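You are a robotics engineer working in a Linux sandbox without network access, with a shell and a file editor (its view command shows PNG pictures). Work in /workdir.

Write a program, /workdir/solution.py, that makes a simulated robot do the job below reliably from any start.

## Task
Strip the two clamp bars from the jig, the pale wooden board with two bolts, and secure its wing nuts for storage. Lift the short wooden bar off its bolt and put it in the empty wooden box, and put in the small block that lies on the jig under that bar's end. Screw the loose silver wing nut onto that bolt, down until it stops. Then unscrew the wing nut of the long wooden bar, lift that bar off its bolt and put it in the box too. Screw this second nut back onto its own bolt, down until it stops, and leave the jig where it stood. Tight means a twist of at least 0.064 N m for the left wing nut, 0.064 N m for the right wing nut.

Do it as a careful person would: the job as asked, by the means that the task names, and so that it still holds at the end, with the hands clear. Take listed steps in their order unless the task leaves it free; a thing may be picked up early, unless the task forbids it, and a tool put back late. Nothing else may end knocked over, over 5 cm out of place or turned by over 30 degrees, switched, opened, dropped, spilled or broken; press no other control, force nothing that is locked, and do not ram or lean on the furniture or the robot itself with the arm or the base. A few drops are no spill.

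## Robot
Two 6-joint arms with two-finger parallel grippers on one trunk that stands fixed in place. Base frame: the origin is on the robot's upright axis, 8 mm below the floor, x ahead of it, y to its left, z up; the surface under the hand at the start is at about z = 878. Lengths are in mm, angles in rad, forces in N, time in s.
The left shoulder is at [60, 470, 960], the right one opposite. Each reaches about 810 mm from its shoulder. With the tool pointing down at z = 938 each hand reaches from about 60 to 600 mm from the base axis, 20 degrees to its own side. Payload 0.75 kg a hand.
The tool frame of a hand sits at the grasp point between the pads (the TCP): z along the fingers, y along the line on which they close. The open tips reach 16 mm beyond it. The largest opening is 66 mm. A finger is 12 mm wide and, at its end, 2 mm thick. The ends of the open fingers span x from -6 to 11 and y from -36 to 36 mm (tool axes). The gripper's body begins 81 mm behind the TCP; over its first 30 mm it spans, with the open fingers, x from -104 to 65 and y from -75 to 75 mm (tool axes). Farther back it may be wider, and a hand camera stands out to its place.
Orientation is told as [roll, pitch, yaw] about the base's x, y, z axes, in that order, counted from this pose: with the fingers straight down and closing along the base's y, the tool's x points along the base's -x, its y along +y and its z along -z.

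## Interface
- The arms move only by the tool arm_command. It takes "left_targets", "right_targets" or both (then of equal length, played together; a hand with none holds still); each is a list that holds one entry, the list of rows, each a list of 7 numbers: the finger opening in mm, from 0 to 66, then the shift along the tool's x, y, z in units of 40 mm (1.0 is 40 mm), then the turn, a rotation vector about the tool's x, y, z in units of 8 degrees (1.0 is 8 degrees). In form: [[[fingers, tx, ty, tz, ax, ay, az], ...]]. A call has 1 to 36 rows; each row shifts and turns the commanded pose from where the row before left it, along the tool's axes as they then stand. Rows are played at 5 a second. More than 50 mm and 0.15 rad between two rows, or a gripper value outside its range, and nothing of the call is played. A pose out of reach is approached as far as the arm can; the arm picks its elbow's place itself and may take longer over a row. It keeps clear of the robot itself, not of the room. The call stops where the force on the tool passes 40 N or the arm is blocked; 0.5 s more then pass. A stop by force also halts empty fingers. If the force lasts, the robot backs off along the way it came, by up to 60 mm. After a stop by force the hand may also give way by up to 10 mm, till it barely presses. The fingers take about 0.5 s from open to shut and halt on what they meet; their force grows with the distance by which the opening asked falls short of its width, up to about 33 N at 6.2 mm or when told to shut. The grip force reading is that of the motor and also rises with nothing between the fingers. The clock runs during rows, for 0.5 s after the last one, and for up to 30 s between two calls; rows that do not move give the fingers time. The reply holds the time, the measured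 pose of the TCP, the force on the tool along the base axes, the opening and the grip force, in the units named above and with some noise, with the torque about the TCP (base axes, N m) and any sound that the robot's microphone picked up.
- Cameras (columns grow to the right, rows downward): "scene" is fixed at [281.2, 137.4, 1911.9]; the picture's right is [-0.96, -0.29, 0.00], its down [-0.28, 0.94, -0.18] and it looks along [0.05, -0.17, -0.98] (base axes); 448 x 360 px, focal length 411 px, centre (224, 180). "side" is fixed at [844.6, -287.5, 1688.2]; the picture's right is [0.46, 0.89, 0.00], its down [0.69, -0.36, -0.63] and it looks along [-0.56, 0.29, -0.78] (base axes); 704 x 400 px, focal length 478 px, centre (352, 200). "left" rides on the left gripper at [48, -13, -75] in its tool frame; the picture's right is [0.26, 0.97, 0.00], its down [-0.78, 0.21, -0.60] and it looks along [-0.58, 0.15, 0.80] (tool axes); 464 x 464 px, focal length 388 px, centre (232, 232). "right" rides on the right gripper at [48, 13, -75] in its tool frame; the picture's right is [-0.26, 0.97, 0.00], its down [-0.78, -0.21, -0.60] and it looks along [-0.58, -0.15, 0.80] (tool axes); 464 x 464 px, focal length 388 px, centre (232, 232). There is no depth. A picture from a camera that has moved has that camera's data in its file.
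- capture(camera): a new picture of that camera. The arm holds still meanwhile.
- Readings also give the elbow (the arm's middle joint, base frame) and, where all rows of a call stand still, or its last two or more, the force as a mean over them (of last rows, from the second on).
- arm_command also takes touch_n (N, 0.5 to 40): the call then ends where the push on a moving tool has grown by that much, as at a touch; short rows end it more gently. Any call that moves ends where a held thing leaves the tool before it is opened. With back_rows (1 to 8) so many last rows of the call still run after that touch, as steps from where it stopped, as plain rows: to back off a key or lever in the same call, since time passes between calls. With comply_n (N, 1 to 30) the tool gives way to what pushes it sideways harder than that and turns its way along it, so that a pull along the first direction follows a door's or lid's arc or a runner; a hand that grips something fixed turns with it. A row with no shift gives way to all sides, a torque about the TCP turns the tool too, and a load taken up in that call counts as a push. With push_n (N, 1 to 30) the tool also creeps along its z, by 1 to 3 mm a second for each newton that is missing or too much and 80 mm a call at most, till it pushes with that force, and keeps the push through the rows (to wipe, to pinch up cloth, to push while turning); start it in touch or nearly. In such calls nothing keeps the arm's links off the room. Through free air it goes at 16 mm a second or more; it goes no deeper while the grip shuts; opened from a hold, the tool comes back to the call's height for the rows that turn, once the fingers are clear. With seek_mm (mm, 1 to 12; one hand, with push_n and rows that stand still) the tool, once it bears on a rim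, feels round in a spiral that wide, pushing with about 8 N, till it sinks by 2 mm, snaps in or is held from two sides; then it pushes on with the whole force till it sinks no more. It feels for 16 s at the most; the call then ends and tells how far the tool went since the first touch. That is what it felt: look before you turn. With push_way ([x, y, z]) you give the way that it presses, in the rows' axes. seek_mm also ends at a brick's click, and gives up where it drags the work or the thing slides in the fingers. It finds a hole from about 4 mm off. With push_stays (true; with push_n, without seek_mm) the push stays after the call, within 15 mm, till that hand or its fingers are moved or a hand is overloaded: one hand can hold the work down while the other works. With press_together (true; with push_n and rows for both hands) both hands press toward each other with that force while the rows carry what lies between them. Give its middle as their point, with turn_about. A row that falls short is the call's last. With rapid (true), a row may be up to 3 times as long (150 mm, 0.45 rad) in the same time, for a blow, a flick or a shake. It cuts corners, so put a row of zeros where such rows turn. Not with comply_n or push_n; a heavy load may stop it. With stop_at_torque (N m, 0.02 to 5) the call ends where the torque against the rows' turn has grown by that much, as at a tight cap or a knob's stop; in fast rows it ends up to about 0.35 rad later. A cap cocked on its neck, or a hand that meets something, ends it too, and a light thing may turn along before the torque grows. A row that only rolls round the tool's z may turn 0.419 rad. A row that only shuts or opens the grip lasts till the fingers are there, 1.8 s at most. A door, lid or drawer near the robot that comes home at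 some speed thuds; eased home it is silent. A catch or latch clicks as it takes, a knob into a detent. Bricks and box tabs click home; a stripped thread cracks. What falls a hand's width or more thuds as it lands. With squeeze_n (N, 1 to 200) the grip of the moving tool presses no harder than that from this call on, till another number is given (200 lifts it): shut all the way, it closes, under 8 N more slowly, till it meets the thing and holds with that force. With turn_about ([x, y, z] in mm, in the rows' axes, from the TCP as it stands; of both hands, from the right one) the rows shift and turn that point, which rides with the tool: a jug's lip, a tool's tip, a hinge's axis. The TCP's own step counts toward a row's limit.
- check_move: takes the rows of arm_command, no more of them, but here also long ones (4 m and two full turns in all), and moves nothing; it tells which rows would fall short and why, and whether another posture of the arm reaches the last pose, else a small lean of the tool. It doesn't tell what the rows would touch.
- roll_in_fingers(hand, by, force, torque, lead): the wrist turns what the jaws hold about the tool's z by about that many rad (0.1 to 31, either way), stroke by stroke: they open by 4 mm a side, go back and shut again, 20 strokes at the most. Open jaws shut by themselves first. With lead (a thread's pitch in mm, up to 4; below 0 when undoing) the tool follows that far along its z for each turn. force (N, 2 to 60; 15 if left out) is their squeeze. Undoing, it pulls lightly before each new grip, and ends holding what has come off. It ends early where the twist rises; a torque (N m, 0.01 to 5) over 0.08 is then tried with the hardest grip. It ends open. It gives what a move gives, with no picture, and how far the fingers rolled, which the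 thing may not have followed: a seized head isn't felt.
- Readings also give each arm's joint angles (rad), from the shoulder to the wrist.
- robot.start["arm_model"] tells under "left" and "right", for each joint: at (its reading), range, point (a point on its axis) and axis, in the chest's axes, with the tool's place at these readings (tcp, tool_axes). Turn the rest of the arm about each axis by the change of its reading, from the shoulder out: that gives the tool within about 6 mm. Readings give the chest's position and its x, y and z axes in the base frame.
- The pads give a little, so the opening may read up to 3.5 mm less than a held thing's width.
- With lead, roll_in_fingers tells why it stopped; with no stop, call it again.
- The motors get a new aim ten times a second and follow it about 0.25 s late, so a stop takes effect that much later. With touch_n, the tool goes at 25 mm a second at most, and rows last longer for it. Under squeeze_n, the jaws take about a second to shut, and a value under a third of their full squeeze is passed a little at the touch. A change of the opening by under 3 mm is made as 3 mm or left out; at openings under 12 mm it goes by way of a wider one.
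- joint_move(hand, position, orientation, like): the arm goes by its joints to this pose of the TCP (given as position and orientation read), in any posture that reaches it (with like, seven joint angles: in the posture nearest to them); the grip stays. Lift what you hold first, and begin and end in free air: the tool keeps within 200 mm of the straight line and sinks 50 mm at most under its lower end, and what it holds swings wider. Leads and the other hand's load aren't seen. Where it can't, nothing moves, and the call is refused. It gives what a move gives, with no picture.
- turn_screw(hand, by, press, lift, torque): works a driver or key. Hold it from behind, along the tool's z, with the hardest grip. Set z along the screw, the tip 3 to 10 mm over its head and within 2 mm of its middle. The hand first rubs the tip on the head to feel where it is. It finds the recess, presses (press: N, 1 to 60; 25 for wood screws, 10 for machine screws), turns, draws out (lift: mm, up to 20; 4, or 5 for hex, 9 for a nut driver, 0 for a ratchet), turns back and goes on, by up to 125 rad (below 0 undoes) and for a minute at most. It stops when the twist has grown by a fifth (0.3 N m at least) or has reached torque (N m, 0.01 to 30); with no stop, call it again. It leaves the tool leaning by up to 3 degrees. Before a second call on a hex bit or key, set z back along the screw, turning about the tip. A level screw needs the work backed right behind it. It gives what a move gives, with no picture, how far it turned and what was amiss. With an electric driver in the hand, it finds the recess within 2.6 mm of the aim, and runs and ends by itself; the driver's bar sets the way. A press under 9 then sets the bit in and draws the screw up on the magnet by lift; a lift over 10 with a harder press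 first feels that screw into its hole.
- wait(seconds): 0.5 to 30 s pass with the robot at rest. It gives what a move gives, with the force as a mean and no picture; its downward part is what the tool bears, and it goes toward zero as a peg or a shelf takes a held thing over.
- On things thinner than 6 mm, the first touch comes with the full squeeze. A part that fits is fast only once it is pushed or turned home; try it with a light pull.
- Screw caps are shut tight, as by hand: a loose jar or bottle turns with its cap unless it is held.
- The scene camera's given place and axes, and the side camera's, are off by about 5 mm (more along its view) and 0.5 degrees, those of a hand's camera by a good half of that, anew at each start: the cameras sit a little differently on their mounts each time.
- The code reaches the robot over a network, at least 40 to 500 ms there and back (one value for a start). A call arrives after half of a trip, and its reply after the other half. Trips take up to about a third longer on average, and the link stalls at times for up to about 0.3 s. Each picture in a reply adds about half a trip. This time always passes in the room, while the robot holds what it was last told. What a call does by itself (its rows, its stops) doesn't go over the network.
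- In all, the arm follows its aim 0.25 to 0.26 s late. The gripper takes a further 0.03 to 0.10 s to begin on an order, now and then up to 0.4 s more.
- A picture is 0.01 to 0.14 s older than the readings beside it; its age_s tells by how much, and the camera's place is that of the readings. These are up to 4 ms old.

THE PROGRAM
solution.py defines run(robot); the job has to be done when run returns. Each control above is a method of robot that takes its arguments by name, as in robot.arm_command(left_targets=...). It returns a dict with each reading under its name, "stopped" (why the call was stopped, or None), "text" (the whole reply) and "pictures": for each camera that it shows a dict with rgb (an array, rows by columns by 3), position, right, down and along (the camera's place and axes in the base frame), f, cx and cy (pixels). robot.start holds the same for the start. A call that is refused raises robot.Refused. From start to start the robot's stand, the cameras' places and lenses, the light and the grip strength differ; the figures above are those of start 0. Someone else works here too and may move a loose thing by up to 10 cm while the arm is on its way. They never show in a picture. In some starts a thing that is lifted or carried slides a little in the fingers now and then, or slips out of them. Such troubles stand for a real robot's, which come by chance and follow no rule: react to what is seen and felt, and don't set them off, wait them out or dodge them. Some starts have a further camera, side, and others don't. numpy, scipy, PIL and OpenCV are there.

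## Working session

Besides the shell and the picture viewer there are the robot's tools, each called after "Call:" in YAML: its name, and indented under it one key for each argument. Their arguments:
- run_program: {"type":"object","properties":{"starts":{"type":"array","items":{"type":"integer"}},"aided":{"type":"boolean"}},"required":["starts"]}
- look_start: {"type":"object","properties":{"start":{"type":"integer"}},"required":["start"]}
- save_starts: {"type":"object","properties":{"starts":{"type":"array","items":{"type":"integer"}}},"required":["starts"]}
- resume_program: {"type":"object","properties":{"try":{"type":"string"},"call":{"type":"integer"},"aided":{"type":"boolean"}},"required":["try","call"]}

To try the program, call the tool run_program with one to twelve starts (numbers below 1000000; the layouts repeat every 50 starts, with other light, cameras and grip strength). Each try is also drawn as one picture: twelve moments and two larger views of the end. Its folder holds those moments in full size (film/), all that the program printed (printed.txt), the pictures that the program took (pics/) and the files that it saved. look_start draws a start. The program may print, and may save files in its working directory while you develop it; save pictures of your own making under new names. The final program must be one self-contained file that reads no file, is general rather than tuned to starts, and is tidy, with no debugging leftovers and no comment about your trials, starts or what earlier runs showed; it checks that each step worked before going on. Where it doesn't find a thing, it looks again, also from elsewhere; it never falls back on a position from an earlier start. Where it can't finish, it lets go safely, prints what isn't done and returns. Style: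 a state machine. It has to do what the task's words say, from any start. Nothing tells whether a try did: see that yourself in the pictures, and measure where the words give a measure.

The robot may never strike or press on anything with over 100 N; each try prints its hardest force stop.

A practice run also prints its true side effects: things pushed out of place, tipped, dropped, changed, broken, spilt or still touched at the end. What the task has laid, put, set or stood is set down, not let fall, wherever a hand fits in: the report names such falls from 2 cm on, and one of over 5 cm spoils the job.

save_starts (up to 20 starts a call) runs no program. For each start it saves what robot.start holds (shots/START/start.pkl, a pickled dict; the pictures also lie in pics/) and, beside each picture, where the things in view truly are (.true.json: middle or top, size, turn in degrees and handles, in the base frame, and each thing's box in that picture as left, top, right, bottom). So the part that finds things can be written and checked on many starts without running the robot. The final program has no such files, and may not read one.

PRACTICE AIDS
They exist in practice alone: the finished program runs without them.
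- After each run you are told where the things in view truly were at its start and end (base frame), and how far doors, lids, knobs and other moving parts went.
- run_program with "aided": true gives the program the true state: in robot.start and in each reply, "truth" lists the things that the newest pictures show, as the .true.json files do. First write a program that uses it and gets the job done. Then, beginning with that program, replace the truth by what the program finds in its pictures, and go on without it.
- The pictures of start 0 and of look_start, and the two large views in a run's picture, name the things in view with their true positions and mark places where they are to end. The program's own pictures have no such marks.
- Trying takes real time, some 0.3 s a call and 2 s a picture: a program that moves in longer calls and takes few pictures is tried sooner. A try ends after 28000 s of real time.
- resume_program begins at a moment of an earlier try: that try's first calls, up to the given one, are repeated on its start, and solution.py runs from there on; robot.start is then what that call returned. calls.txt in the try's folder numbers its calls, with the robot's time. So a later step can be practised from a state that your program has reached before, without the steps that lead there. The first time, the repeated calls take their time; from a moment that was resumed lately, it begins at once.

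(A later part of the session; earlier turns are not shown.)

```bash
cd /workdir && cat src/c_see.py
```

```text
# ---------------------------------------------------------------- pictures

class Picture:
    """One picture, the camera's pose in the base frame, and the edges that it shows."""

    BINS = 16

    def __init__(self, shot):
        self.rgb = shot["rgb"].astype(np.float32)
        self.focus = shot["f"]
        self.centre = np.array([shot["cx"], shot["cy"]]) - 0.5
        self.size = np.array(self.rgb.shape[1::-1])
        axes = np.array([shot["right"], shot["down"], shot["along"]]).T
        self.camera = pose(shot["position"], Rotation.from_matrix(axes).as_matrix())
        self.covered = np.zeros(self.rgb.shape[:2], np.uint8)
        self.smooth = cv2.GaussianBlur(self.rgb, (0, 0), 0.8)
        self.grey = self.smooth.mean(2)
        self.level = cv2.GaussianBlur(self.grey, (0, 0), 2.5) + 20
        self.maps = {}

    def project(self, points):
        local = apply(inverse(self.camera), points)
        return local[..., :2] / np.maximum(local[..., 2:], 1.0) * self.focus + self.centre

    def cover(self, corners):
        """Marks the part of the picture that a convex body hides."""
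        hull = cv2.convexHull(self.project(corners).clip(-4000, 4000).astype(np.int32))
        cv2.fillConvexPoly(self.covered, hull, 1)
        self.maps = {}

    def without(self, bodies):
        """A copy in which these convex bodies are masked too."""
        picture = copy.copy(self)
        picture.covered, picture.maps = self.covered.copy(), {}
        for corners in bodies:
            if (apply(inverse(self.camera), corners)[:, 2] > 10).all():
                picture.cover(corners)
        return picture

    def shows(self, pixels, bare=True):
        inside = ((pixels >= 3) & (pixels <= self.size - 4)).all(-1)
        if not bare:
            return inside
        cells = np.clip(pixels + 0.5, 0, self.size - 1).astype(int)
        return inside & (self.covered[cells[..., 1], cells[..., 0]] == 0)

    def edge_maps(self, contrast, spread):
        """How much like an edge each pixel is, for each direction, signed and then unsigned."""
        if (contrast, 0) not in self.maps:
            dx, dy = (cv2.Scharr(self.grey, cv2.CV_32F, *d) / 32 / self.level for d in ((1, 0), (0, 1)))
            power = dx ** 2 + dy ** 2 + 1e-12
            strength = power / (power + contrast ** 2) * (self.covered == 0)
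            signed = []
            for angle in np.arange(self.BINS) * 2 * np.pi / self.BINS:
                match = np.maximum(-(dx * np.cos(angle) + dy * np.sin(angle)), 0) ** 2 / power
                signed.append(cv2.GaussianBlur((strength * match ** 4).astype(np.float32), (0, 0), 0.7))
            half = self.BINS // 2
            self.maps[contrast, 0] = np.array(signed + [signed[k] + signed[k + half] for k in range(half)])
        if (contrast, spread) not in self.maps:
            disc = cv2.getStructuringElement(cv2.MORPH_ELLIPSE, (2 * spread + 1,) * 2)
            self.maps[contrast, spread] = np.array([cv2.GaussianBlur(cv2.dilate(layer, disc), (0, 0), spread / 2)
                                                    for layer in self.maps[contrast, 0]])
        return self.maps[contrast, spread]

    def trace(self, outline, poses):
        """Where the outline falls in the picture, and the outward normals there."""
        pixels = self.project(apply(poses, outline.points))
        along = unit(self.project(apply(poses, outline.points + 0.1 * outline.tangents)) - pixels)
        return pixels, np.stack([-along[..., 1], along[..., 0]], -1)

    def score(self, outline, poses, contrast, spread):
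        """How well the outline lies on edges of the picture, for each of the poses."""
        maps = self.edge_maps(contrast, spread)
        pixels, normals = self.trace(outline, poses)
        bins = np.rint(np.arctan2(normals[..., 1], normals[..., 0]) * self.BINS / (2 * np.pi)).astype(int)
        half = self.BINS // 2
        bins = np.where(outline.brightness == 0, self.BINS + bins % half,
                        (bins + half * (outline.brightness < 0)) % self.BINS)
        cells = np.clip(pixels + 0.5, 0, self.size - 1).astype(int)
        values = np.where(self.shows(pixels), maps[bins, cells[..., 1], cells[..., 0]] - 0.12, 0)
        return values @ outline.weights / max(outline.weights.sum(), 1.0)

    def nearest_edges(self, pixels, normals, brightness, reach):
        """How far along each normal an edge lies, and its contrast."""
        steps = np.arange(-reach - 1, reach + 1.01, 0.5)
        along = np.stack([-normals[:, 1], normals[:, 0]], 1)
        grid = (pixels[:, None, None] + normals[:, None, None] * steps[None, :, None, None]
                + along[:, None, None] * np.array([-1.0, 0.0, 1.0])[None, None, :, None])
        profile = map_coordinates(self.grey, [grid[..., 1], grid[..., 0]], order=1, mode="nearest").mean(2)
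        slope = profile[:, :-2] - profile[:, 2:]
        slope = np.where(brightness[:, None] == 0, abs(slope), slope * brightness[:, None])
        before, middle, after = slope[:, :-2], slope[:, 1:-1], slope[:, 2:]
        peaks = np.where((middle >= before) & (middle > after), middle, 0).clip(0)
        best = (np.sqrt(peaks) * np.exp(-0.5 * (steps[2:-2] / reach) ** 2 * 2)).argmax(1)
        row = np.arange(len(best)), best
        bend = np.minimum(before[row] - 2 * middle[row] + after[row], -1e-6)
        offsets = steps[2:-2][best] + np.clip((before[row] - after[row]) / (2 * bend), -1, 1) / 2
        level = map_coordinates(self.level, [pixels[:, 1], pixels[:, 0]], order=1, mode="nearest")
        return offsets, peaks[row] / level * self.shows(pixels)


class Fit:
    """Lays a shape on the edges of a picture, starting from a guess of its pose.

    doubt holds the ways in which the guess may be off, one step of usual size per column.
    others lists (pose, solids) of things that may stand in front.
    """

    def __init__(self, picture, solids, guess, doubt, contrast, others=(), spacing=4.0):
        self.picture, self.solids, self.guess, self.doubt = picture, solids, guess, doubt
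        self.contrast, self.others, self.spacing = contrast, others, spacing
        self.state = np.zeros(doubt.shape[1])
        self.pose = guess
        self.support = self.seen = self.merit = self.length = 0.0

    def poses(self, states):
        return nudged(self.guess, states @ self.doubt.T)

    def outline(self, spacing):
        eye = apply(inverse(self.pose), self.picture.camera[:3, 3])
        return Outline(self.solids, eye, spacing * np.linalg.norm(eye) / self.picture.focus,
                       [(inverse(place) @ self.pose, solids) for place, solids in self.others])

    def slopes(self, outline):
        pixels, normals = self.picture.trace(outline, self.pose)
        moved = self.picture.project(apply(self.poses(self.state + 1e-3 * np.eye(len(self.state))), outline.points))
        return pixels, normals, (((moved - pixels) * normals).sum(2) / 1e-3).T

    def search(self, spreads=(8, 5, 3, 2, 1), samples=1200):
        """Tries many poses, from coarse to fine, and keeps the best."""
        outline = self.outline(2 * self.spacing)
        if len(outline.points) < 6:
            return self
        random = np.random.default_rng(0)
        pixels, _, slopes = self.slopes(outline)
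        slopes = slopes[self.picture.shows(pixels)]
        size = len(self.state)
        states = random.normal(size=(2 * samples, size)) * 1.2
        for spread in spreads:
            merits = self.picture.score(outline, self.poses(states), self.contrast, spread)
            merits -= 0.004 * (states ** 2).sum(1)
            order = np.argsort(-merits)
            best = states[order[:samples // 30]]
            grip = slopes.T @ slopes / max(len(slopes), 1) / (0.6 * spread) ** 2 + 4 * np.eye(size)
            jitter = random.normal(size=(samples, size)) @ np.linalg.cholesky(np.linalg.inv(grip)).T
            states = np.vstack([best, best[random.integers(len(best), size=samples)] + jitter])
        self.state = best[0]
        self.pose = self.poses(self.state)
        return self

    def polish(self, reaches=(3, 2, 1.5), noise=1.0):
        """Brings the pose to a fraction of a pixel, and judges how well the picture bears it out."""
        for reach in reaches:
            outline = self.outline(self.spacing)
            if len(outline.points) < 6:
                return self
            pixels, normals, slopes = self.slopes(outline)
            offsets, contrasts = self.picture.nearest_edges(pixels, normals, outline.brightness, reach)
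            trust = outline.weights * contrasts ** 2 / (contrasts ** 2 + self.contrast ** 2)
            change = np.zeros(len(self.state))
            for _ in range(4):
                misses = offsets - slopes @ change
                weights = trust / (1 + (3 * misses / reach) ** 2) / noise ** 2
                stiffness = slopes.T @ (slopes * weights[:, None]) + np.eye(len(change))
                change = np.linalg.solve(stiffness, slopes.T @ (weights * offsets) - self.state)
            self.state = self.state + change
            self.pose = self.poses(self.state)
        shown = outline.weights * self.picture.shows(pixels)
        self.seen = shown.sum() / outline.weights.sum()
        self.support = (trust * (abs(misses) < 1.0)).sum() / max(shown.sum(), 1.0)
        self.merit = self.picture.score(outline, self.pose[None], self.contrast, 1)[0]
        self.spread = self.doubt @ np.linalg.inv(stiffness) @ self.doubt.T
        self.length = outline.weights.sum()
        return self


def doubt_about(guess, shifts, turns, frame=None):
    """Steps for a Fit: shifts along, and turns about, the axes of a frame (the guess's own if none)."""
    frame = guess if frame is None else frame
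    axes = frame[:3, :3]
    steps = np.zeros((6, 6))
    steps[:3, :3] = axes * shifts
    steps[3:, 3:] = axes * turns
    steps[:3, 3:] = np.cross(steps[3:, 3:].T, guess[:3, 3] - frame[:3, 3]).T
    return steps


def sweep(picture, solids, candidates, shifts, turns, contrast, spread, others=(), keep=5, spacing=4.0):
    """Fits a shape that may lie anywhere. candidates holds one stack of poses for each way it may be turned."""
    ranked = []
    for poses in candidates:
        poses = poses[picture.shows(picture.project(poses[:, :3, 3]), bare=False)]
        if len(poses):
            outline = Fit(picture, solids, poses[len(poses) // 2], np.eye(6), contrast, others).outline(2 * spacing)
            scores = np.concatenate([picture.score(outline, part, contrast, spread)
                                     for part in np.array_split(poses, len(poses) // 2000 + 1)])
            ranked += [(scores[k], poses[k]) for k in np.argsort(-scores)[:10 * keep]]
    fits = []
    for _, guess in sorted(ranked, key=lambda entry: -entry[0]):
        steps = [abs(step_between(fit.guess, guess)) for fit in fits]
        if all(step[:3].max() > 2.5 * max(shifts) or step[5] > 3 * turns[2] for step in steps):
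            fit = Fit(picture, solids, guess, doubt_about(guess, shifts, turns), contrast, others, spacing)
            fits.append(fit.search([s for s in (5, 3, 2, 1) if s <= spread], 400).polish())
            if len(fits) == keep:
                break
    return sorted(fits, key=lambda fit: -fit.merit)


def grid(frame, xs, ys, yaws, zs=(0.0,), base=np.eye(4)):
    """Candidates for a sweep, on a grid in a frame."""
    places = np.stack(np.meshgrid(xs, ys, zs), -1).reshape(-1, 3)
    stacks = []
    for yaw in yaws:
        poses = np.tile(flat_pose(0, 0, 0, yaw), (len(places), 1, 1))
        poses[:, :3, 3] = places
        stacks.append(frame @ poses @ base)
    return stacks
```

```bash
cd /workdir && cat src/d_arm.py
```

```text
# ---------------------------------------------------------------- arms

JOINTS = [0, 1, 3, 4, 5, 6]
TOOL_DOWN = np.diag([-1.0, 1.0, -1.0])
WRIST = np.array([0.0, 0.0, -200.0])        # the wrist's centre in the tool's frame
EASY_REACH, FULL_REACH = 580.0, 597.0       # from the shoulder to the wrist's centre
ROLL_LIMIT = 2.9
OPEN = 66.0
ROW_SHIFT, ROW_TURN, ROWS_PER_CALL = 40.0, np.radians(8), 36
FRICTION = np.array([0.002, 0.019, 0.005, 0, 0, 0])     # how far a joint's aim must lead it before it moves


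class Setback(Exception):
    """A step did not work out; the state machine decides how to go on."""


class Missing(Setback):
    """A thing is not where it was thought to be, and has to be looked for."""

    def __init__(self, thing, message):
        super().__init__(message)
        self.thing = thing


class Chain:
    """The kinematics of one arm."""

    def __init__(self, model, chest):
        self.rest = np.array(model["at"])[JOINTS]
        self.points = np.array(model["point"])[JOINTS] + chest
        self.axes = unit(np.array(model["axis"])[JOINTS])
        self.tool = pose(np.array(model["tcp"]) + chest,
                         Rotation.from_matrix(np.array(model["tool_axes"]).T).as_matrix())

    def forward(self, joints):
        """The tool's pose, and how it moves with each joint."""
        link, points, axes = np.eye(4), [], []
        for point, axis, rotation in zip(self.points, self.axes, turn(self.axes * (joints - self.rest)[:, None])):
            points.append(apply(link, point))
            axes.append(link[:3, :3] @ axis)
            link = link @ pose(point - rotation @ point, rotation)
        tool = link @ self.tool
        return tool, np.vstack([np.cross(axes, tool[:3, 3] - points).T, np.transpose(axes)])

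    def solve(self, target, joints):
        """The joint angles near the given ones that bring the tool closest to the target."""
        joints = np.array(joints, float)
        for _ in range(40):
            tool, slopes = self.forward(joints)
            change = np.linalg.solve(slopes, step_between(tool, target))
            joints += change * min(1.0, 0.3 / max(abs(change).max(), 1e-9))
            joints[2] = max(joints[2], 0.3)
            if abs(change).max() < 1e-5:
                break
        return joints


class Arm:
    """Moves one hand to true poses, in spite of its readings' errors and its joints' friction."""

    def __init__(self, robot, side):
        start = robot.start
        self.robot, self.side = robot, side
        self.mirror = 1 if side == "left" else -1
        self.chain = Chain(start["arm_model"][side], np.array(start["chest position"]))
        self.errors = np.zeros(9)           # of the six joint readings, and of the arm's place
        self.read(start)
        self.aim_axes = self.reading[:3, :3]
        self.slack = np.zeros(6)            # where each joint's aim stands within its friction, -1 to 1
        self.asked_opening = OPEN
        self.told_mount = inverse(self.reading) @ Picture(start["pictures"][side]).camera
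        self.mount = camera_mount(side)
        self.mount_spread = np.diag([3.0, 3.0, 3.0, 0.004, 0.004, 0.004]) ** 2
        spread = np.diag(np.r_[np.radians([1.5, 1.0, 1.0, 3.5, 3.0, 2.5]), 10, 10, 10]) ** 2
        tip = np.c_[self.chain.forward(self.joints)[1][:3], np.zeros((3, 3))]
        self.error_spread = np.linalg.inv(np.linalg.inv(spread) + tip.T @ tip / 8.0 ** 2)

    def read(self, reply):
        self.reading = pose(reply[self.side + "_position"],
                            Rotation.from_euler("xyz", reply[self.side + "_orientation"]).as_matrix() @ TOOL_DOWN)
        self.joints = self.chain.solve(self.reading, np.array(reply[self.side + "_joint angles"])[JOINTS])
        self.force = np.array(reply[self.side + "_wrist_force"])
        self.twist = np.array(reply[self.side + "_moment"]) @ self.reading[:3, 2]
        self.opening = reply[self.side + "_opening"]
        self.reply = reply

    def tool_at(self, joints):
        return pose(self.errors[6:]) @ self.chain.forward(joints + self.errors[:6])[0]

    @property
    def tool(self):
        return self.tool_at(self.joints)

    @property
    def shoulder(self):
        return self.chain.points[1] + self.errors[6:]

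    @property
    def spin(self):
        """How far the last joint has turned the tool clockwise."""
        return -self.mirror * self.joints[5]

    def stretch(self, tools):
        return np.linalg.norm(tools[..., :3, 3] + tools[..., :3, :3] @ WRIST - self.shoulder, axis=-1)

    def outward(self, point):
        return unit((point - self.shoulder) * (1, 1, 0))

    def roll_for(self, tools):
        """About where the last joint stands for these poses of the tool."""
        outward = self.outward(tools[..., :3, 3] + tools[..., :3, :3] @ WRIST)
        across = np.cross(UP, outward)
        angle = np.arctan2(-(tools[..., :3, 0] * across).sum(-1), (tools[..., :3, 1] * across).sum(-1))
        return wrap(self.mirror * angle - self.errors[5])

    def joints_for(self, target):
        outward = self.outward(apply(target, WRIST))
        guess = np.array([-self.mirror * np.arctan2(outward[1], outward[0]), 0.4, 1.1, 0, 1.5, self.roll_for(target)])
        joints = self.chain.solve(pose(-self.errors[6:]) @ target, guess + self.errors[:6]) - self.errors[:6]
        joints[5] = np.clip(wrap(joints[5]), -ROLL_LIMIT, ROLL_LIMIT)
        return joints

    def upright(self, point, spin=0.0, axis=UP):
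        """The tool's pose at a point, pointing against an axis, with about this spin."""
        across = unit(np.cross(axis, self.outward(point)))
        level = pose(point, np.column_stack([np.cross(axis, across), across, -axis]))
        return level @ flat_pose(0, 0, 0, spin - self.mirror * self.errors[5])

    def leaned(self, tool, pivot=None, reach=EASY_REACH):
        """The pose, leaned toward the shoulder about a point by as much as the arm's reach asks."""
        pivot = tool[:3, 3] if pivot is None else pivot
        axis = np.cross(self.outward(pivot), UP)
        for angle in np.radians(np.arange(0, 60, 0.5)):
            result = pose(pivot, turn(axis * angle)) @ pose(-pivot) @ tool
            if self.stretch(result) <= reach:
                break
        return result

    def send(self, rows, **options):
        """Plays rows of (opening, shift, turn), in mm and rad. Tells why they were stopped, if they were."""
        for first in range(0, len(rows), ROWS_PER_CALL):
            part = np.array(rows[first:first + ROWS_PER_CALL], float)
            scaled = part / np.r_[1, [ROW_SHIFT] * 3, [ROW_TURN] * 3]
            self.read(self.robot.arm_command(**{self.side + "_targets": [scaled.tolist()]}, **options))
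            self.asked_opening = part[-1, 0]
            for row in part:
                self.aim_axes = self.aim_axes @ turn(row[4:])
            if self.reply["stopped"] or "out of reach" in self.reply["text"]:
                self.aim_axes = self.reading[:3, :3]
                self.slack[:] = 0
                return self.reply["stopped"] or "out of reach"
        return None

    def follow(self, path, opening=None, rest=1, **options):
        """Leads the joints along a path, each ahead by its friction."""
        opening = self.asked_opening if opening is None else opening
        start, slack, last, aims = self.joints, self.slack.copy(), self.joints, []
        for joints in path:
            wanted = np.where(abs(joints - last) > 1e-4, np.sign(joints - last), slack)
            if abs(wanted - slack)[1] > 0.5:
                aims.append(last + (wanted - self.slack) * FRICTION)
            slack, last = wanted, joints
            aims.append(joints + (slack - self.slack) * FRICTION)
        lag = self.aim_axes @ self.reading[:3, :3].T
        rows, before = [], self.chain.forward(start)[0]
        for aim in aims:
            step = step_between(before, self.chain.forward(aim)[0])
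            parts = int(max(np.linalg.norm(step[:3]) / ROW_SHIFT, np.linalg.norm(step[3:]) / ROW_TURN)) + 1
            for part in [step / parts] * parts:
                rows.append([opening, *(part[:3] @ lag @ before[:3, :3]), *(part[3:] @ before[:3, :3])])
                before = nudged(before, part)
        stopped = self.send(rows + [[opening] + [0] * 6] * rest, **options)
        if not stopped:
            moved = self.joints - start
            stuck = self.slack + (aims[-1] - self.joints) / np.maximum(FRICTION, 1e-3)
            self.slack = np.where(abs(moved) > 0.02, slack, np.clip(stuck, -1, 1))
        return stopped

    def path(self, start, goal, pace, rate=0.12):
        """Joint angles that take the wrist along a straight line, by at most pace mm and rate rad a step."""
        before, after = (self.chain.forward(joints)[0] for joints in (start, goal))
        first, last = apply(before, WRIST), apply(after, WRIST)
        swing = abs(goal - start)
        shift = max(np.linalg.norm(last - first), np.linalg.norm((after - before)[:3, 3]))
        angle = np.hypot(swing[5] + swing[0], 1.2 * np.linalg.norm((after - before)[:3, 2]))
        count = int(max(shift / pace, angle / rate)) + 1
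        path = []
        for share in np.arange(1, count + 1) / count:
            joints = start + share * (goal - start)
            tool = self.chain.forward(joints)[0]
            tool[:3, 3] += first + share * (last - first) - apply(tool, WRIST)
            path.append(self.chain.solve(tool, joints))
        return path

    def move(self, target, opening=None, pace=35.0, **options):
        """Goes straight to a true pose."""
        return self.follow(self.path(self.joints, self.joints_for(target), pace), opening, **options)

    def lower(self, target, sideways=0.8):
        """Comes down the last stretch to a pose, and corrects what the fingertips are still off by."""
        for _ in range(3):
            if self.move(target, pace=8.0) or (self.tool - target)[2, 3] < 1.5:
                break
        self.ease()
        tip = apply(target, UP * FINGERTIP)
        for _ in range(2):
            if np.hypot(*apply(inverse(self.tool), tip)[:2]) > sideways:
                self.trim(tip, FINGERTIP)

    def ease(self):
        """Takes back most of the lead that the shoulder's aim has, so that the hand does not creep on."""
        change = np.zeros(6)
        change[1] = -0.6 * self.slack[1] * FRICTION[1]
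        step = inverse(self.chain.forward(self.joints)[0]) @ self.chain.forward(self.joints + change)[0]
        self.send([[self.asked_opening, *step[:3, 3], *turn_vector(step[:3, :3])]])
        self.slack[1] *= 0.4

    def settle(self, target, sideways=0.8, lengthways=1.5, tries=6):
        """Corrects the tool's pose until it is within these distances of the target."""
        for attempt in range(tries + 1):
            miss = step_between(self.tool, target)
            local = miss[:3] @ target[:3, :3]
            if np.hypot(*local[:2]) < sideways and abs(local[2]) < lengthways and np.linalg.norm(miss[3:]) < 0.03:
                return True
            if attempt == tries:
                return False
            slopes = self.chain.forward(self.joints + self.errors[:6])[1]
            change = np.linalg.solve(slopes, miss)
            if np.linalg.norm(miss[:3]) > 8 or np.linalg.norm(miss[3:]) > 0.022:
                self.move(target, pace=15.0)
                continue
            weights = np.array([1, 1, 1, 40, 40, 100.0])
            free = [0, 2, 3, 4, 5]
            change[:] = 0
            change[free] = np.linalg.lstsq(slopes[:, free] * weights[:, None], miss * weights, rcond=None)[0]
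            self.follow([self.joints + change])

    def trim(self, point, reach):
        """Brings the tool's axis onto a point that lies this far beyond the TCP, by the joints that do not stick."""
        tool = self.tool
        slopes = self.chain.forward(self.joints + self.errors[:6])[1][:, [0, 3, 4]]
        shifts = tool[:3, :2].T @ (slopes[:3] + np.cross(slopes[3:].T, tool[:3, 2] * reach).T)
        miss = apply(inverse(tool), point)[:2]
        change = np.zeros(6)
        change[[0, 3, 4]] = np.linalg.lstsq(np.vstack([shifts, 30 * slopes[3:]]), np.r_[miss, 0, 0, 0], rcond=None)[0]
        self.follow([self.joints + change], rest=0)

    def dip_row(self, depth, opening):
        """A row that moves the aim along the tool's axis by the elbow alone, which sticks less than the shoulder."""
        tool, slopes = self.chain.forward(self.joints)
        change = np.zeros(6)
        change[2:] = np.linalg.solve(np.vstack([tool[:3, 2] @ slopes[:3, 2:], slopes[3:, 2:]]), [depth, 0, 0, 0])
        return [opening, *(tool[:3, :3].T @ slopes[:3] @ change), 0, 0, 0]

    def roll_rows(self, angle, opening, advance=0.0, rate=0.41):
        """Rows that turn the tool about its own axis; above 0 is clockwise as seen from behind it."""
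        count = int(abs(angle) / rate) + 1
        return [[opening, 0, 0, advance / count, 0, 0, angle / count]] * count

    def grip(self, opening, squeeze=200.0):
        self.send([[opening] + [0] * 6] * 2, squeeze_n=squeeze)

    def look(self):
        """A picture from this hand, with the camera at its true pose and the fingers masked."""
        picture = Picture(self.robot.capture(camera=self.side)["pictures"][self.side])
        self.reading = picture.camera @ inverse(self.told_mount)
        self.joints = self.chain.solve(self.reading, self.joints)
        return self.place_camera(picture)

    def place_camera(self, picture):
        picture.camera = self.tool @ self.mount
        picture.covered[:] = 0
        for body in finger_bodies(self.opening):
            picture.cover(apply(self.tool, body))
        return picture

    def calibrate_mount(self, picture):
        """Finds how the camera sits on the hand, from the fingers that it shows."""
        picture.covered[:] = 0
        tool = self.tool
        lever = doubt_about(tool, np.ones(3), np.ones(3), pose(picture.camera[:3, 3], tool[:3, :3]))
        fit = Fit(picture, finger_edges(self.opening), tool, lever @ np.linalg.cholesky(self.mount_spread), 0.04)
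        fit.search((5, 3, 2, 1), 600).polish()
        if fit.support > 0.5:
            self.mount = inverse(fit.pose) @ picture.camera
            spread = np.linalg.solve(lever, np.linalg.solve(lever, fit.spread).T)
            self.mount_spread = spread + np.diag([0.2, 0.2, 0.2, 5e-4, 5e-4, 5e-4]) ** 2
        self.place_camera(picture)
        return fit.support > 0.5

    def calibrate_joints(self, picture, solids, landmark):
        """Finds the errors of the joint readings, from a thing whose pose is taken as known."""
        def effect():
            lever = doubt_about(landmark, np.ones(3), np.ones(3), pose(self.tool[:3, 3]))
            return -lever @ np.c_[self.chain.forward(self.joints + self.errors[:6])[1], np.eye(6)[:, :3]]

        noise = np.diag([1.0, 1.0, 1.0, 0.003, 0.003, 0.004]) ** 2
        doubt = np.linalg.cholesky(effect() @ self.error_spread @ effect().T + 4 * noise)
        fit = Fit(picture, solids, landmark, doubt, 0.08).search((12, 8, 5, 3, 2, 1), 2000).polish()
        if fit.support < 0.5 or fit.seen < 0.3:
            return False
        seen, prior = inverse(picture.camera) @ fit.pose, self.errors
        for _ in range(3):
            slopes = effect()
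            gain = self.error_spread @ slopes.T @ np.linalg.inv(slopes @ self.error_spread @ slopes.T + noise + fit.spread)
            miss = step_between(landmark, self.tool @ self.mount @ seen)
            self.errors = prior + gain @ (miss + slopes @ (self.errors - prior))
        self.error_spread = self.error_spread - gain @ slopes @ self.error_spread
        self.place_camera(picture)
        return True

    def facing(self, point, distance, axes):
        """A pose with about these axes, from which the camera has a point in the clear part of its picture."""
        sight = apply(self.mount, distance * unit(np.array([0.0, -0.28, 1.0])))
        return self.leaned(pose(point, axes) @ pose(-sight), point)

    def view_pose(self, point, distance, bearing=None):
        """A pose for looking down at a point, along a bearing or else away from the shoulder."""
        if bearing is None:
            return self.facing(point, distance, self.upright(point)[:3, :3])
        ahead = TOOL_DOWN @ self.mount[:3, 2]
        return self.facing(point, distance, turn(UP * (bearing - np.arctan2(ahead[1], ahead[0]))) @ TOOL_DOWN)

    @property
    def parked(self):
        return self.upright(self.shoulder + (220, -self.mirror * 110, 150))
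```

```bash
cd /workdir && cat src/e_bench.py
```

```text
# ---------------------------------------------------------------- what lies where

class Thing:
    """A loose part, and what is known of where it is."""

    def __init__(self, name, faces, home_bolt=None):
        self.name, self.faces, self.home_bolt = name, faces, home_bolt
        self.is_nut = faces is NUT_FACES
        self.contrast = 0.05 if self.is_nut else 0.02
        self.pose = None
        self.bolt = None            # the bolt that it is on
        self.held = None            # its pose in the tool's frame while a hand holds it
        self.missing = False        # whether it has to be looked for
        self.lay(0)

    def lay(self, face):
        """Takes it to rest on this one of its faces."""
        self.face, (self.size, self.solids) = face, self.faces[face]
        self.corners = cuboid((0, 0, self.size[2] / 2), self.size)
        spans = [np.linspace(-length / 2, length / 2, int(length / 9) + 2) for length in self.size[:2]]
        self.underside = np.array([(x, y, 0) for x in spans[0] for y in spans[1]])

    @property
    def middle(self):
        return apply(self.pose, UP * self.size[2] / 2)


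class Bench:
    """The table, the jig, the box and the parts, as the pictures have shown them."""

    def __init__(self):
        self.table = self.home = self.jig = self.box = None
        self.box_from_above = None      # the box's pose as the scene camera has it
        self.short_bar = Thing("short bar", slab_faces(SHORT_BAR_SIZE), "right")
        self.long_bar = Thing("long bar", slab_faces(LONG_BAR_SIZE), "left")
        self.block = Thing("block", slab_faces(BLOCK_SIZE))
        self.nuts = {side: Thing(side + " wing nut", NUT_FACES, side) for side in BOLTS}
        self.things = [self.short_bar, self.long_bar, self.block, *self.nuts.values()]

    def bolt(self, side, height=0.0):
        return self.jig @ pose(BOLTS[side] + UP * height)

    def height(self, thing):
        return apply(inverse(self.jig), thing.pose[:3, 3])[2]

    def over_board(self, points, margin=0.0):
        return (abs(apply(inverse(self.jig), points))[..., :2] < BOARD_SIZE[:2] / 2 - margin).all(-1)

    def over_box(self, points, margin=0.0):
        return (abs(apply(inverse(self.box), points))[..., :2] < BOX_SIZE[:2] / 2 - margin).all(-1)

    def lying(self, but=None):
        return [thing for thing in self.things if thing is not but and thing.pose is not None and thing.held is None]

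    def screens(self, but=None):
        """The parts that may hide something from a camera."""
        return [(thing.pose, thing.solids) for thing in self.things if thing is not but and thing.pose is not None]

    def alone(self, picture, thing):
        """The picture with all other parts masked."""
        return picture.without([apply(other.pose, other.corners) for other in self.lying(thing)])

    def ground(self, points):
        """The height of the table, the board or the box's floor under points."""
        normal, origin = self.jig[:3, 2], self.jig[:3, 3]
        board = origin[2] - (points[..., :2] - origin[:2]) @ normal[:2] / normal[2]
        level = np.where(self.over_board(points, -3), board, self.table[2, 3])
        return level if self.box is None else np.where(self.over_box(points), self.box[2, 3] + BOX_FLOOR, level)

    def headroom(self, points):
        return (points[..., 2] - self.ground(points)).min(-1)

    def room(self, points, but=None):
        """How near a set of points comes to the bolts, the box's walls and the parts that lie about."""
        bodies = [(self.jig, bolt.corners) for bolt in BOLT_SHAPES.values()]
        bodies += [(thing.pose, thing.corners) for thing in self.lying(but)]
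        bodies += [(self.box, wall.corners) for wall in BOX_SHAPE if self.box is not None]
        return np.min([gap(points, *body) for body in bodies], axis=0)

    def resting(self, places, yaw):
        """The poses of a thing that lies at each of these places."""
        poses = np.where(self.over_board(places)[:, None, None], self.jig, self.table) @ flat_pose(0, 0, 0, yaw)
        poses[:, :3, 3] = np.c_[places[:, :2], self.ground(places)]
        return poses

    def on_table(self, jig):
        """The jig's pose with the height and slope at which it rests."""
        return flat_pose(jig[0, 3], jig[1, 3], self.table[2, 3], heading(jig)) @ BOARD_ON_TABLE

    def place_jig(self, jig):
        for thing in self.lying():
            if self.over_board(thing.pose[:3, 3]):
                thing.pose = jig @ inverse(self.jig) @ thing.pose
        self.jig = jig

    def find_board(self, picture, table_height):
        """Looks for the board anywhere before the robot."""
        candidates = grid(pose((0, 0, table_height)), np.arange(220, 720, 12.0), np.arange(-200, 420, 12.0),
                          np.arange(-0.63, 0.64, 0.07), base=BOARD_ON_TABLE)
        fits = sweep(picture, [BOARD], candidates, (8, 8, 8), (0.01, 0.01, 0.04), 0.08, 3, keep=3)
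        return fits[0].pose if fits and fits[0].merit > 0.3 else None

    def see_jig(self, picture, side, reach=0.0, through=None):
        """Finds the jig near where it was, or with one bolt through a point."""
        top = self.on_table(self.jig) @ pose(BOLTS[side] + UP * BOLT_HEIGHT)
        if through is not None:
            top = top @ pose(apply(inverse(top), through) * (1, 1, 0))
        steps, fits = np.arange(-reach, reach + 0.1, 3.0), []
        for swing, enough in (0.3, 0.6), (1.8, 0.42 if reach < 10 else 0.55):
            candidates = grid(pose(top[:3, 3]), steps, steps, np.arange(-swing, swing + 0.01, 0.03),
                              base=pose(rotation=top[:3, :3]))
            fits += sweep(picture, JIG_FROM_BOLT[side], candidates, (1.5, 1.5, 0.7), (0.003, 0.003, 0.02), 0.05, 3,
                          self.screens(), keep=2 if swing < 1 else 5)
            best = max(fits, key=lambda fit: fit.merit, default=None)
            if best and best.support > enough:
                self.place_jig(best.pose @ pose(-BOLTS[side] - UP * BOLT_HEIGHT))
                return True
        return False

    def clear_of_bolt(self, picture, nut):
        """Tells whether a held nut is seen well above its bolt, so that the jig has not risen with it."""
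        side = nut.home_bolt
        guess = self.bolt(side, BOLT_HEIGHT + 4)
        fit = Fit(picture, JIG_FROM_BOLT[side], guess, doubt_about(guess, (2, 2, 6), (0.02, 0.02, 0.03)), 0.05,
                  self.screens()).search().polish()
        rise = (fit.pose - self.bolt(side, BOLT_HEIGHT))[2, 3]
        return fit.support > 0.45 and rise < 4 and self.height(nut) - max(rise, 0) > THREAD_TOP + 7

    def see_nut_on_bolt(self, picture, nut, doubt=1.0):
        """Finds a nut whose height is known within the doubt, and with it the jig."""
        side, height, steps = nut.bolt, self.height(nut), np.arange(-9, 9.1, 1.5)
        bolt = BOLT_SHAPES[side]
        candidates = grid(self.bolt(side, height), steps, steps, np.arange(0, np.pi, 0.15))
        fits = sweep(picture, NUT_SHAPE + [bolt.shifted(-BOLTS[side] - UP * height)], candidates, (1.2, 1.2, doubt),
                     (0.005, 0.005, 0.08), nut.contrast, 3, keep=2, spacing=3)
        if not fits or not self.see_jig(picture, side, through=fits[0].pose[:3, 3]):
            return False
        return self.see_nut_along(picture, nut, np.arange(-2 * doubt, 2 * doubt + 0.1, 1.0) + height)

    def see_nut_along(self, picture, nut, heights):
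        """Finds how high a nut is on its bolt, and how it is turned."""
        candidates = grid(self.bolt(nut.bolt), [0], [0], np.arange(0, np.pi, 0.12), heights)
        fits = sweep(picture, NUT_SHAPE, candidates, (0.4, 0.4, 1.0), (0.004, 0.004, 0.07), nut.contrast, 2,
                     [(self.jig, [BOLT_SHAPES[nut.bolt]])], keep=4, spacing=3)
        best = max(fits, key=lambda fit: fit.merit * fit.length, default=None)
        if best is None or best.merit < 0.25:
            return False
        nut.pose = best.pose
        return True

    def find_box(self, picture):
        """Looks for the box anywhere around the jig."""
        candidates = grid(self.table, np.arange(-150, 250, 10.0), np.arange(-520, 520, 10.0), np.arange(-1.57, 1.57, 0.07))
        candidates = [poses[~self.over_board(poses[:, :3, 3], -50)] for poses in candidates]
        fits = sweep(picture, BOX_SHAPE, candidates, (6, 6, 4), (0.005, 0.005, 0.04), 0.06, 3, keep=4)
        return [fit.pose for fit in fits]

    def box_near(self, picture, guess, reach):
        steps, twist = np.arange(-reach, reach + 0.1, 5.0), min(0.006 * reach, 0.7)
        candidates = grid(flat_pose(*guess[:2, 3], self.table[2, 3], heading(guess)), steps, steps,
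                          np.arange(-twist, twist + 0.01, 0.04))
        return sweep(picture, BOX_SHAPE, candidates, (3, 3, 3), (0.01, 0.01, 0.025), 0.06, 5, keep=5)

    def place_box(self, box):
        for thing in self.lying():
            if self.box is not None and self.over_box(thing.middle):
                thing.pose = box @ inverse(self.box) @ thing.pose
        self.box = box

    def see_box(self, picture, guess, reach):
        """Finds the box within reach of a guess. The less the reach, the less of the box need be in view."""
        fits = self.box_near(picture, guess, reach)
        if not fits or fits[0].support < 0.45 or fits[0].seen < min(reach / 100, 0.3):
            return False
        self.place_box(fits[0].pose)
        return True

    def box_moved(self, overview):
        """Follows the box in a picture of the scene camera. Tells whether it has moved."""
        before, after = (self.box_near(overview, self.box_from_above, reach) for reach in (0, 110))
        if not before or not after or after[0].merit < max(before[0].merit + 0.06, 0.2):
            return False
        step = step_between(self.box_from_above, after[0].pose) * (1, 1, 0, 0, 0, 1)
        self.box_from_above = after[0].pose
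        self.place_box(nudged(self.box, step))
        return True

    def in_box(self, thing):
        corners = apply(thing.pose, thing.corners)
        return self.over_box(corners).all() and corners[:, 2].max() < self.box[2, 3] + BOX_SIZE[2]

    def accept(self, thing, fits):
        if not fits or fits[0].merit < (0.3 if thing.is_nut else 0.15) or fits[0].support < 0.45 or fits[0].seen < 0.4:
            return False
        thing.pose = fits[0].pose
        return True

    def see_on_bolt(self, picture, thing):
        """Finds a nut anywhere along its bolt, or a bar on it, turned any way, flat or propped up."""
        thing.bolt, foot = thing.home_bolt, self.bolt(thing.home_bolt)
        thing.lay(0)
        if thing.is_nut:
            found = self.see_nut_along(picture, thing, np.arange(THREAD_END - 4, THREAD_TOP + 2, 1.0))
        else:
            candidates = [grid(foot @ flat_pose(0, 0, 0, yaw), [-4, 0, 4], [0], [0], [0, 5, 10, 15])[0]
                          for yaw in np.arange(0, np.pi, 0.03)]
            fits = sweep(self.alone(picture, thing), thing.solids, candidates, (2, 0.6, 2), (0.04, 0.06, 0.02),
                         thing.contrast, 3, [(self.jig, JIG_SHAPE[1:])])
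            found = self.accept(thing, [fit for fit in fits if abs(apply(inverse(fit.pose), foot[:3, 3])[1]) < 5])
        if not found:
            thing.bolt = None
        return found

    def see_again(self, picture, thing):
        """Finds a thing close to where it was last seen."""
        steps = np.arange(-10, 10.1, 2.0)
        candidates = grid(pose(thing.pose[:3, 3]), steps, steps, np.arange(-0.2, 0.21, 0.04),
                          base=pose(rotation=thing.pose[:3, :3]))
        return self.accept(thing, sweep(self.alone(picture, thing), thing.solids, candidates, (1.5, 1.5, 1.0),
                                        (0.015, 0.015, 0.03), thing.contrast, 3, [(self.jig, JIG_SHAPE[1:])], keep=3, spacing=3))

    def see_lying(self, picture, thing, centre):
        """Finds a thing that lies anywhere around a place, on any of its faces."""
        step = 3.0 if thing.is_nut else 4.0
        places = grid(pose(centre), *[np.arange(-120, 120.1, step)] * 2, [0])[0][:, :3, 3]
        places[:, 2] = self.ground(places)
        picture, found = self.alone(picture, thing), []
        for face, (size, solids) in enumerate(thing.faces):
            yaws = np.arange(0, 2 * np.pi if thing.is_nut and face else np.pi, min(0.2, 8 / size[0]))
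            fits = sweep(picture, solids, [self.resting(places, yaw) for yaw in yaws], (2.5, 2.5, 1.5),
                         (0.015, 0.015, min(0.1, 4 / size[0])), thing.contrast, 3, keep=8, spacing=3)
            found += [(fit.merit - 0.04 * face, face, fit) for fit in fits[:1]]
        _, face, fit = max(found, key=lambda entry: entry[0], default=(0, 0, None))
        thing.lay(face)
        return bool(found) and self.accept(thing, [fit])

    def see_held(self, picture, thing, tool):
        """Finds how a thing sits in the hand."""
        guess = tool @ thing.held
        doubt = doubt_about(guess, (2.5, 0.5, 2.5), (0.02, 0.08, 0.04), tool @ pose(UP * 10))
        fit = Fit(picture, thing.solids, guess, doubt, thing.contrast, spacing=3).search().polish()
        if fit.support < 0.4:
            return False
        thing.pose, thing.held = fit.pose, inverse(tool) @ fit.pose
        return True
```

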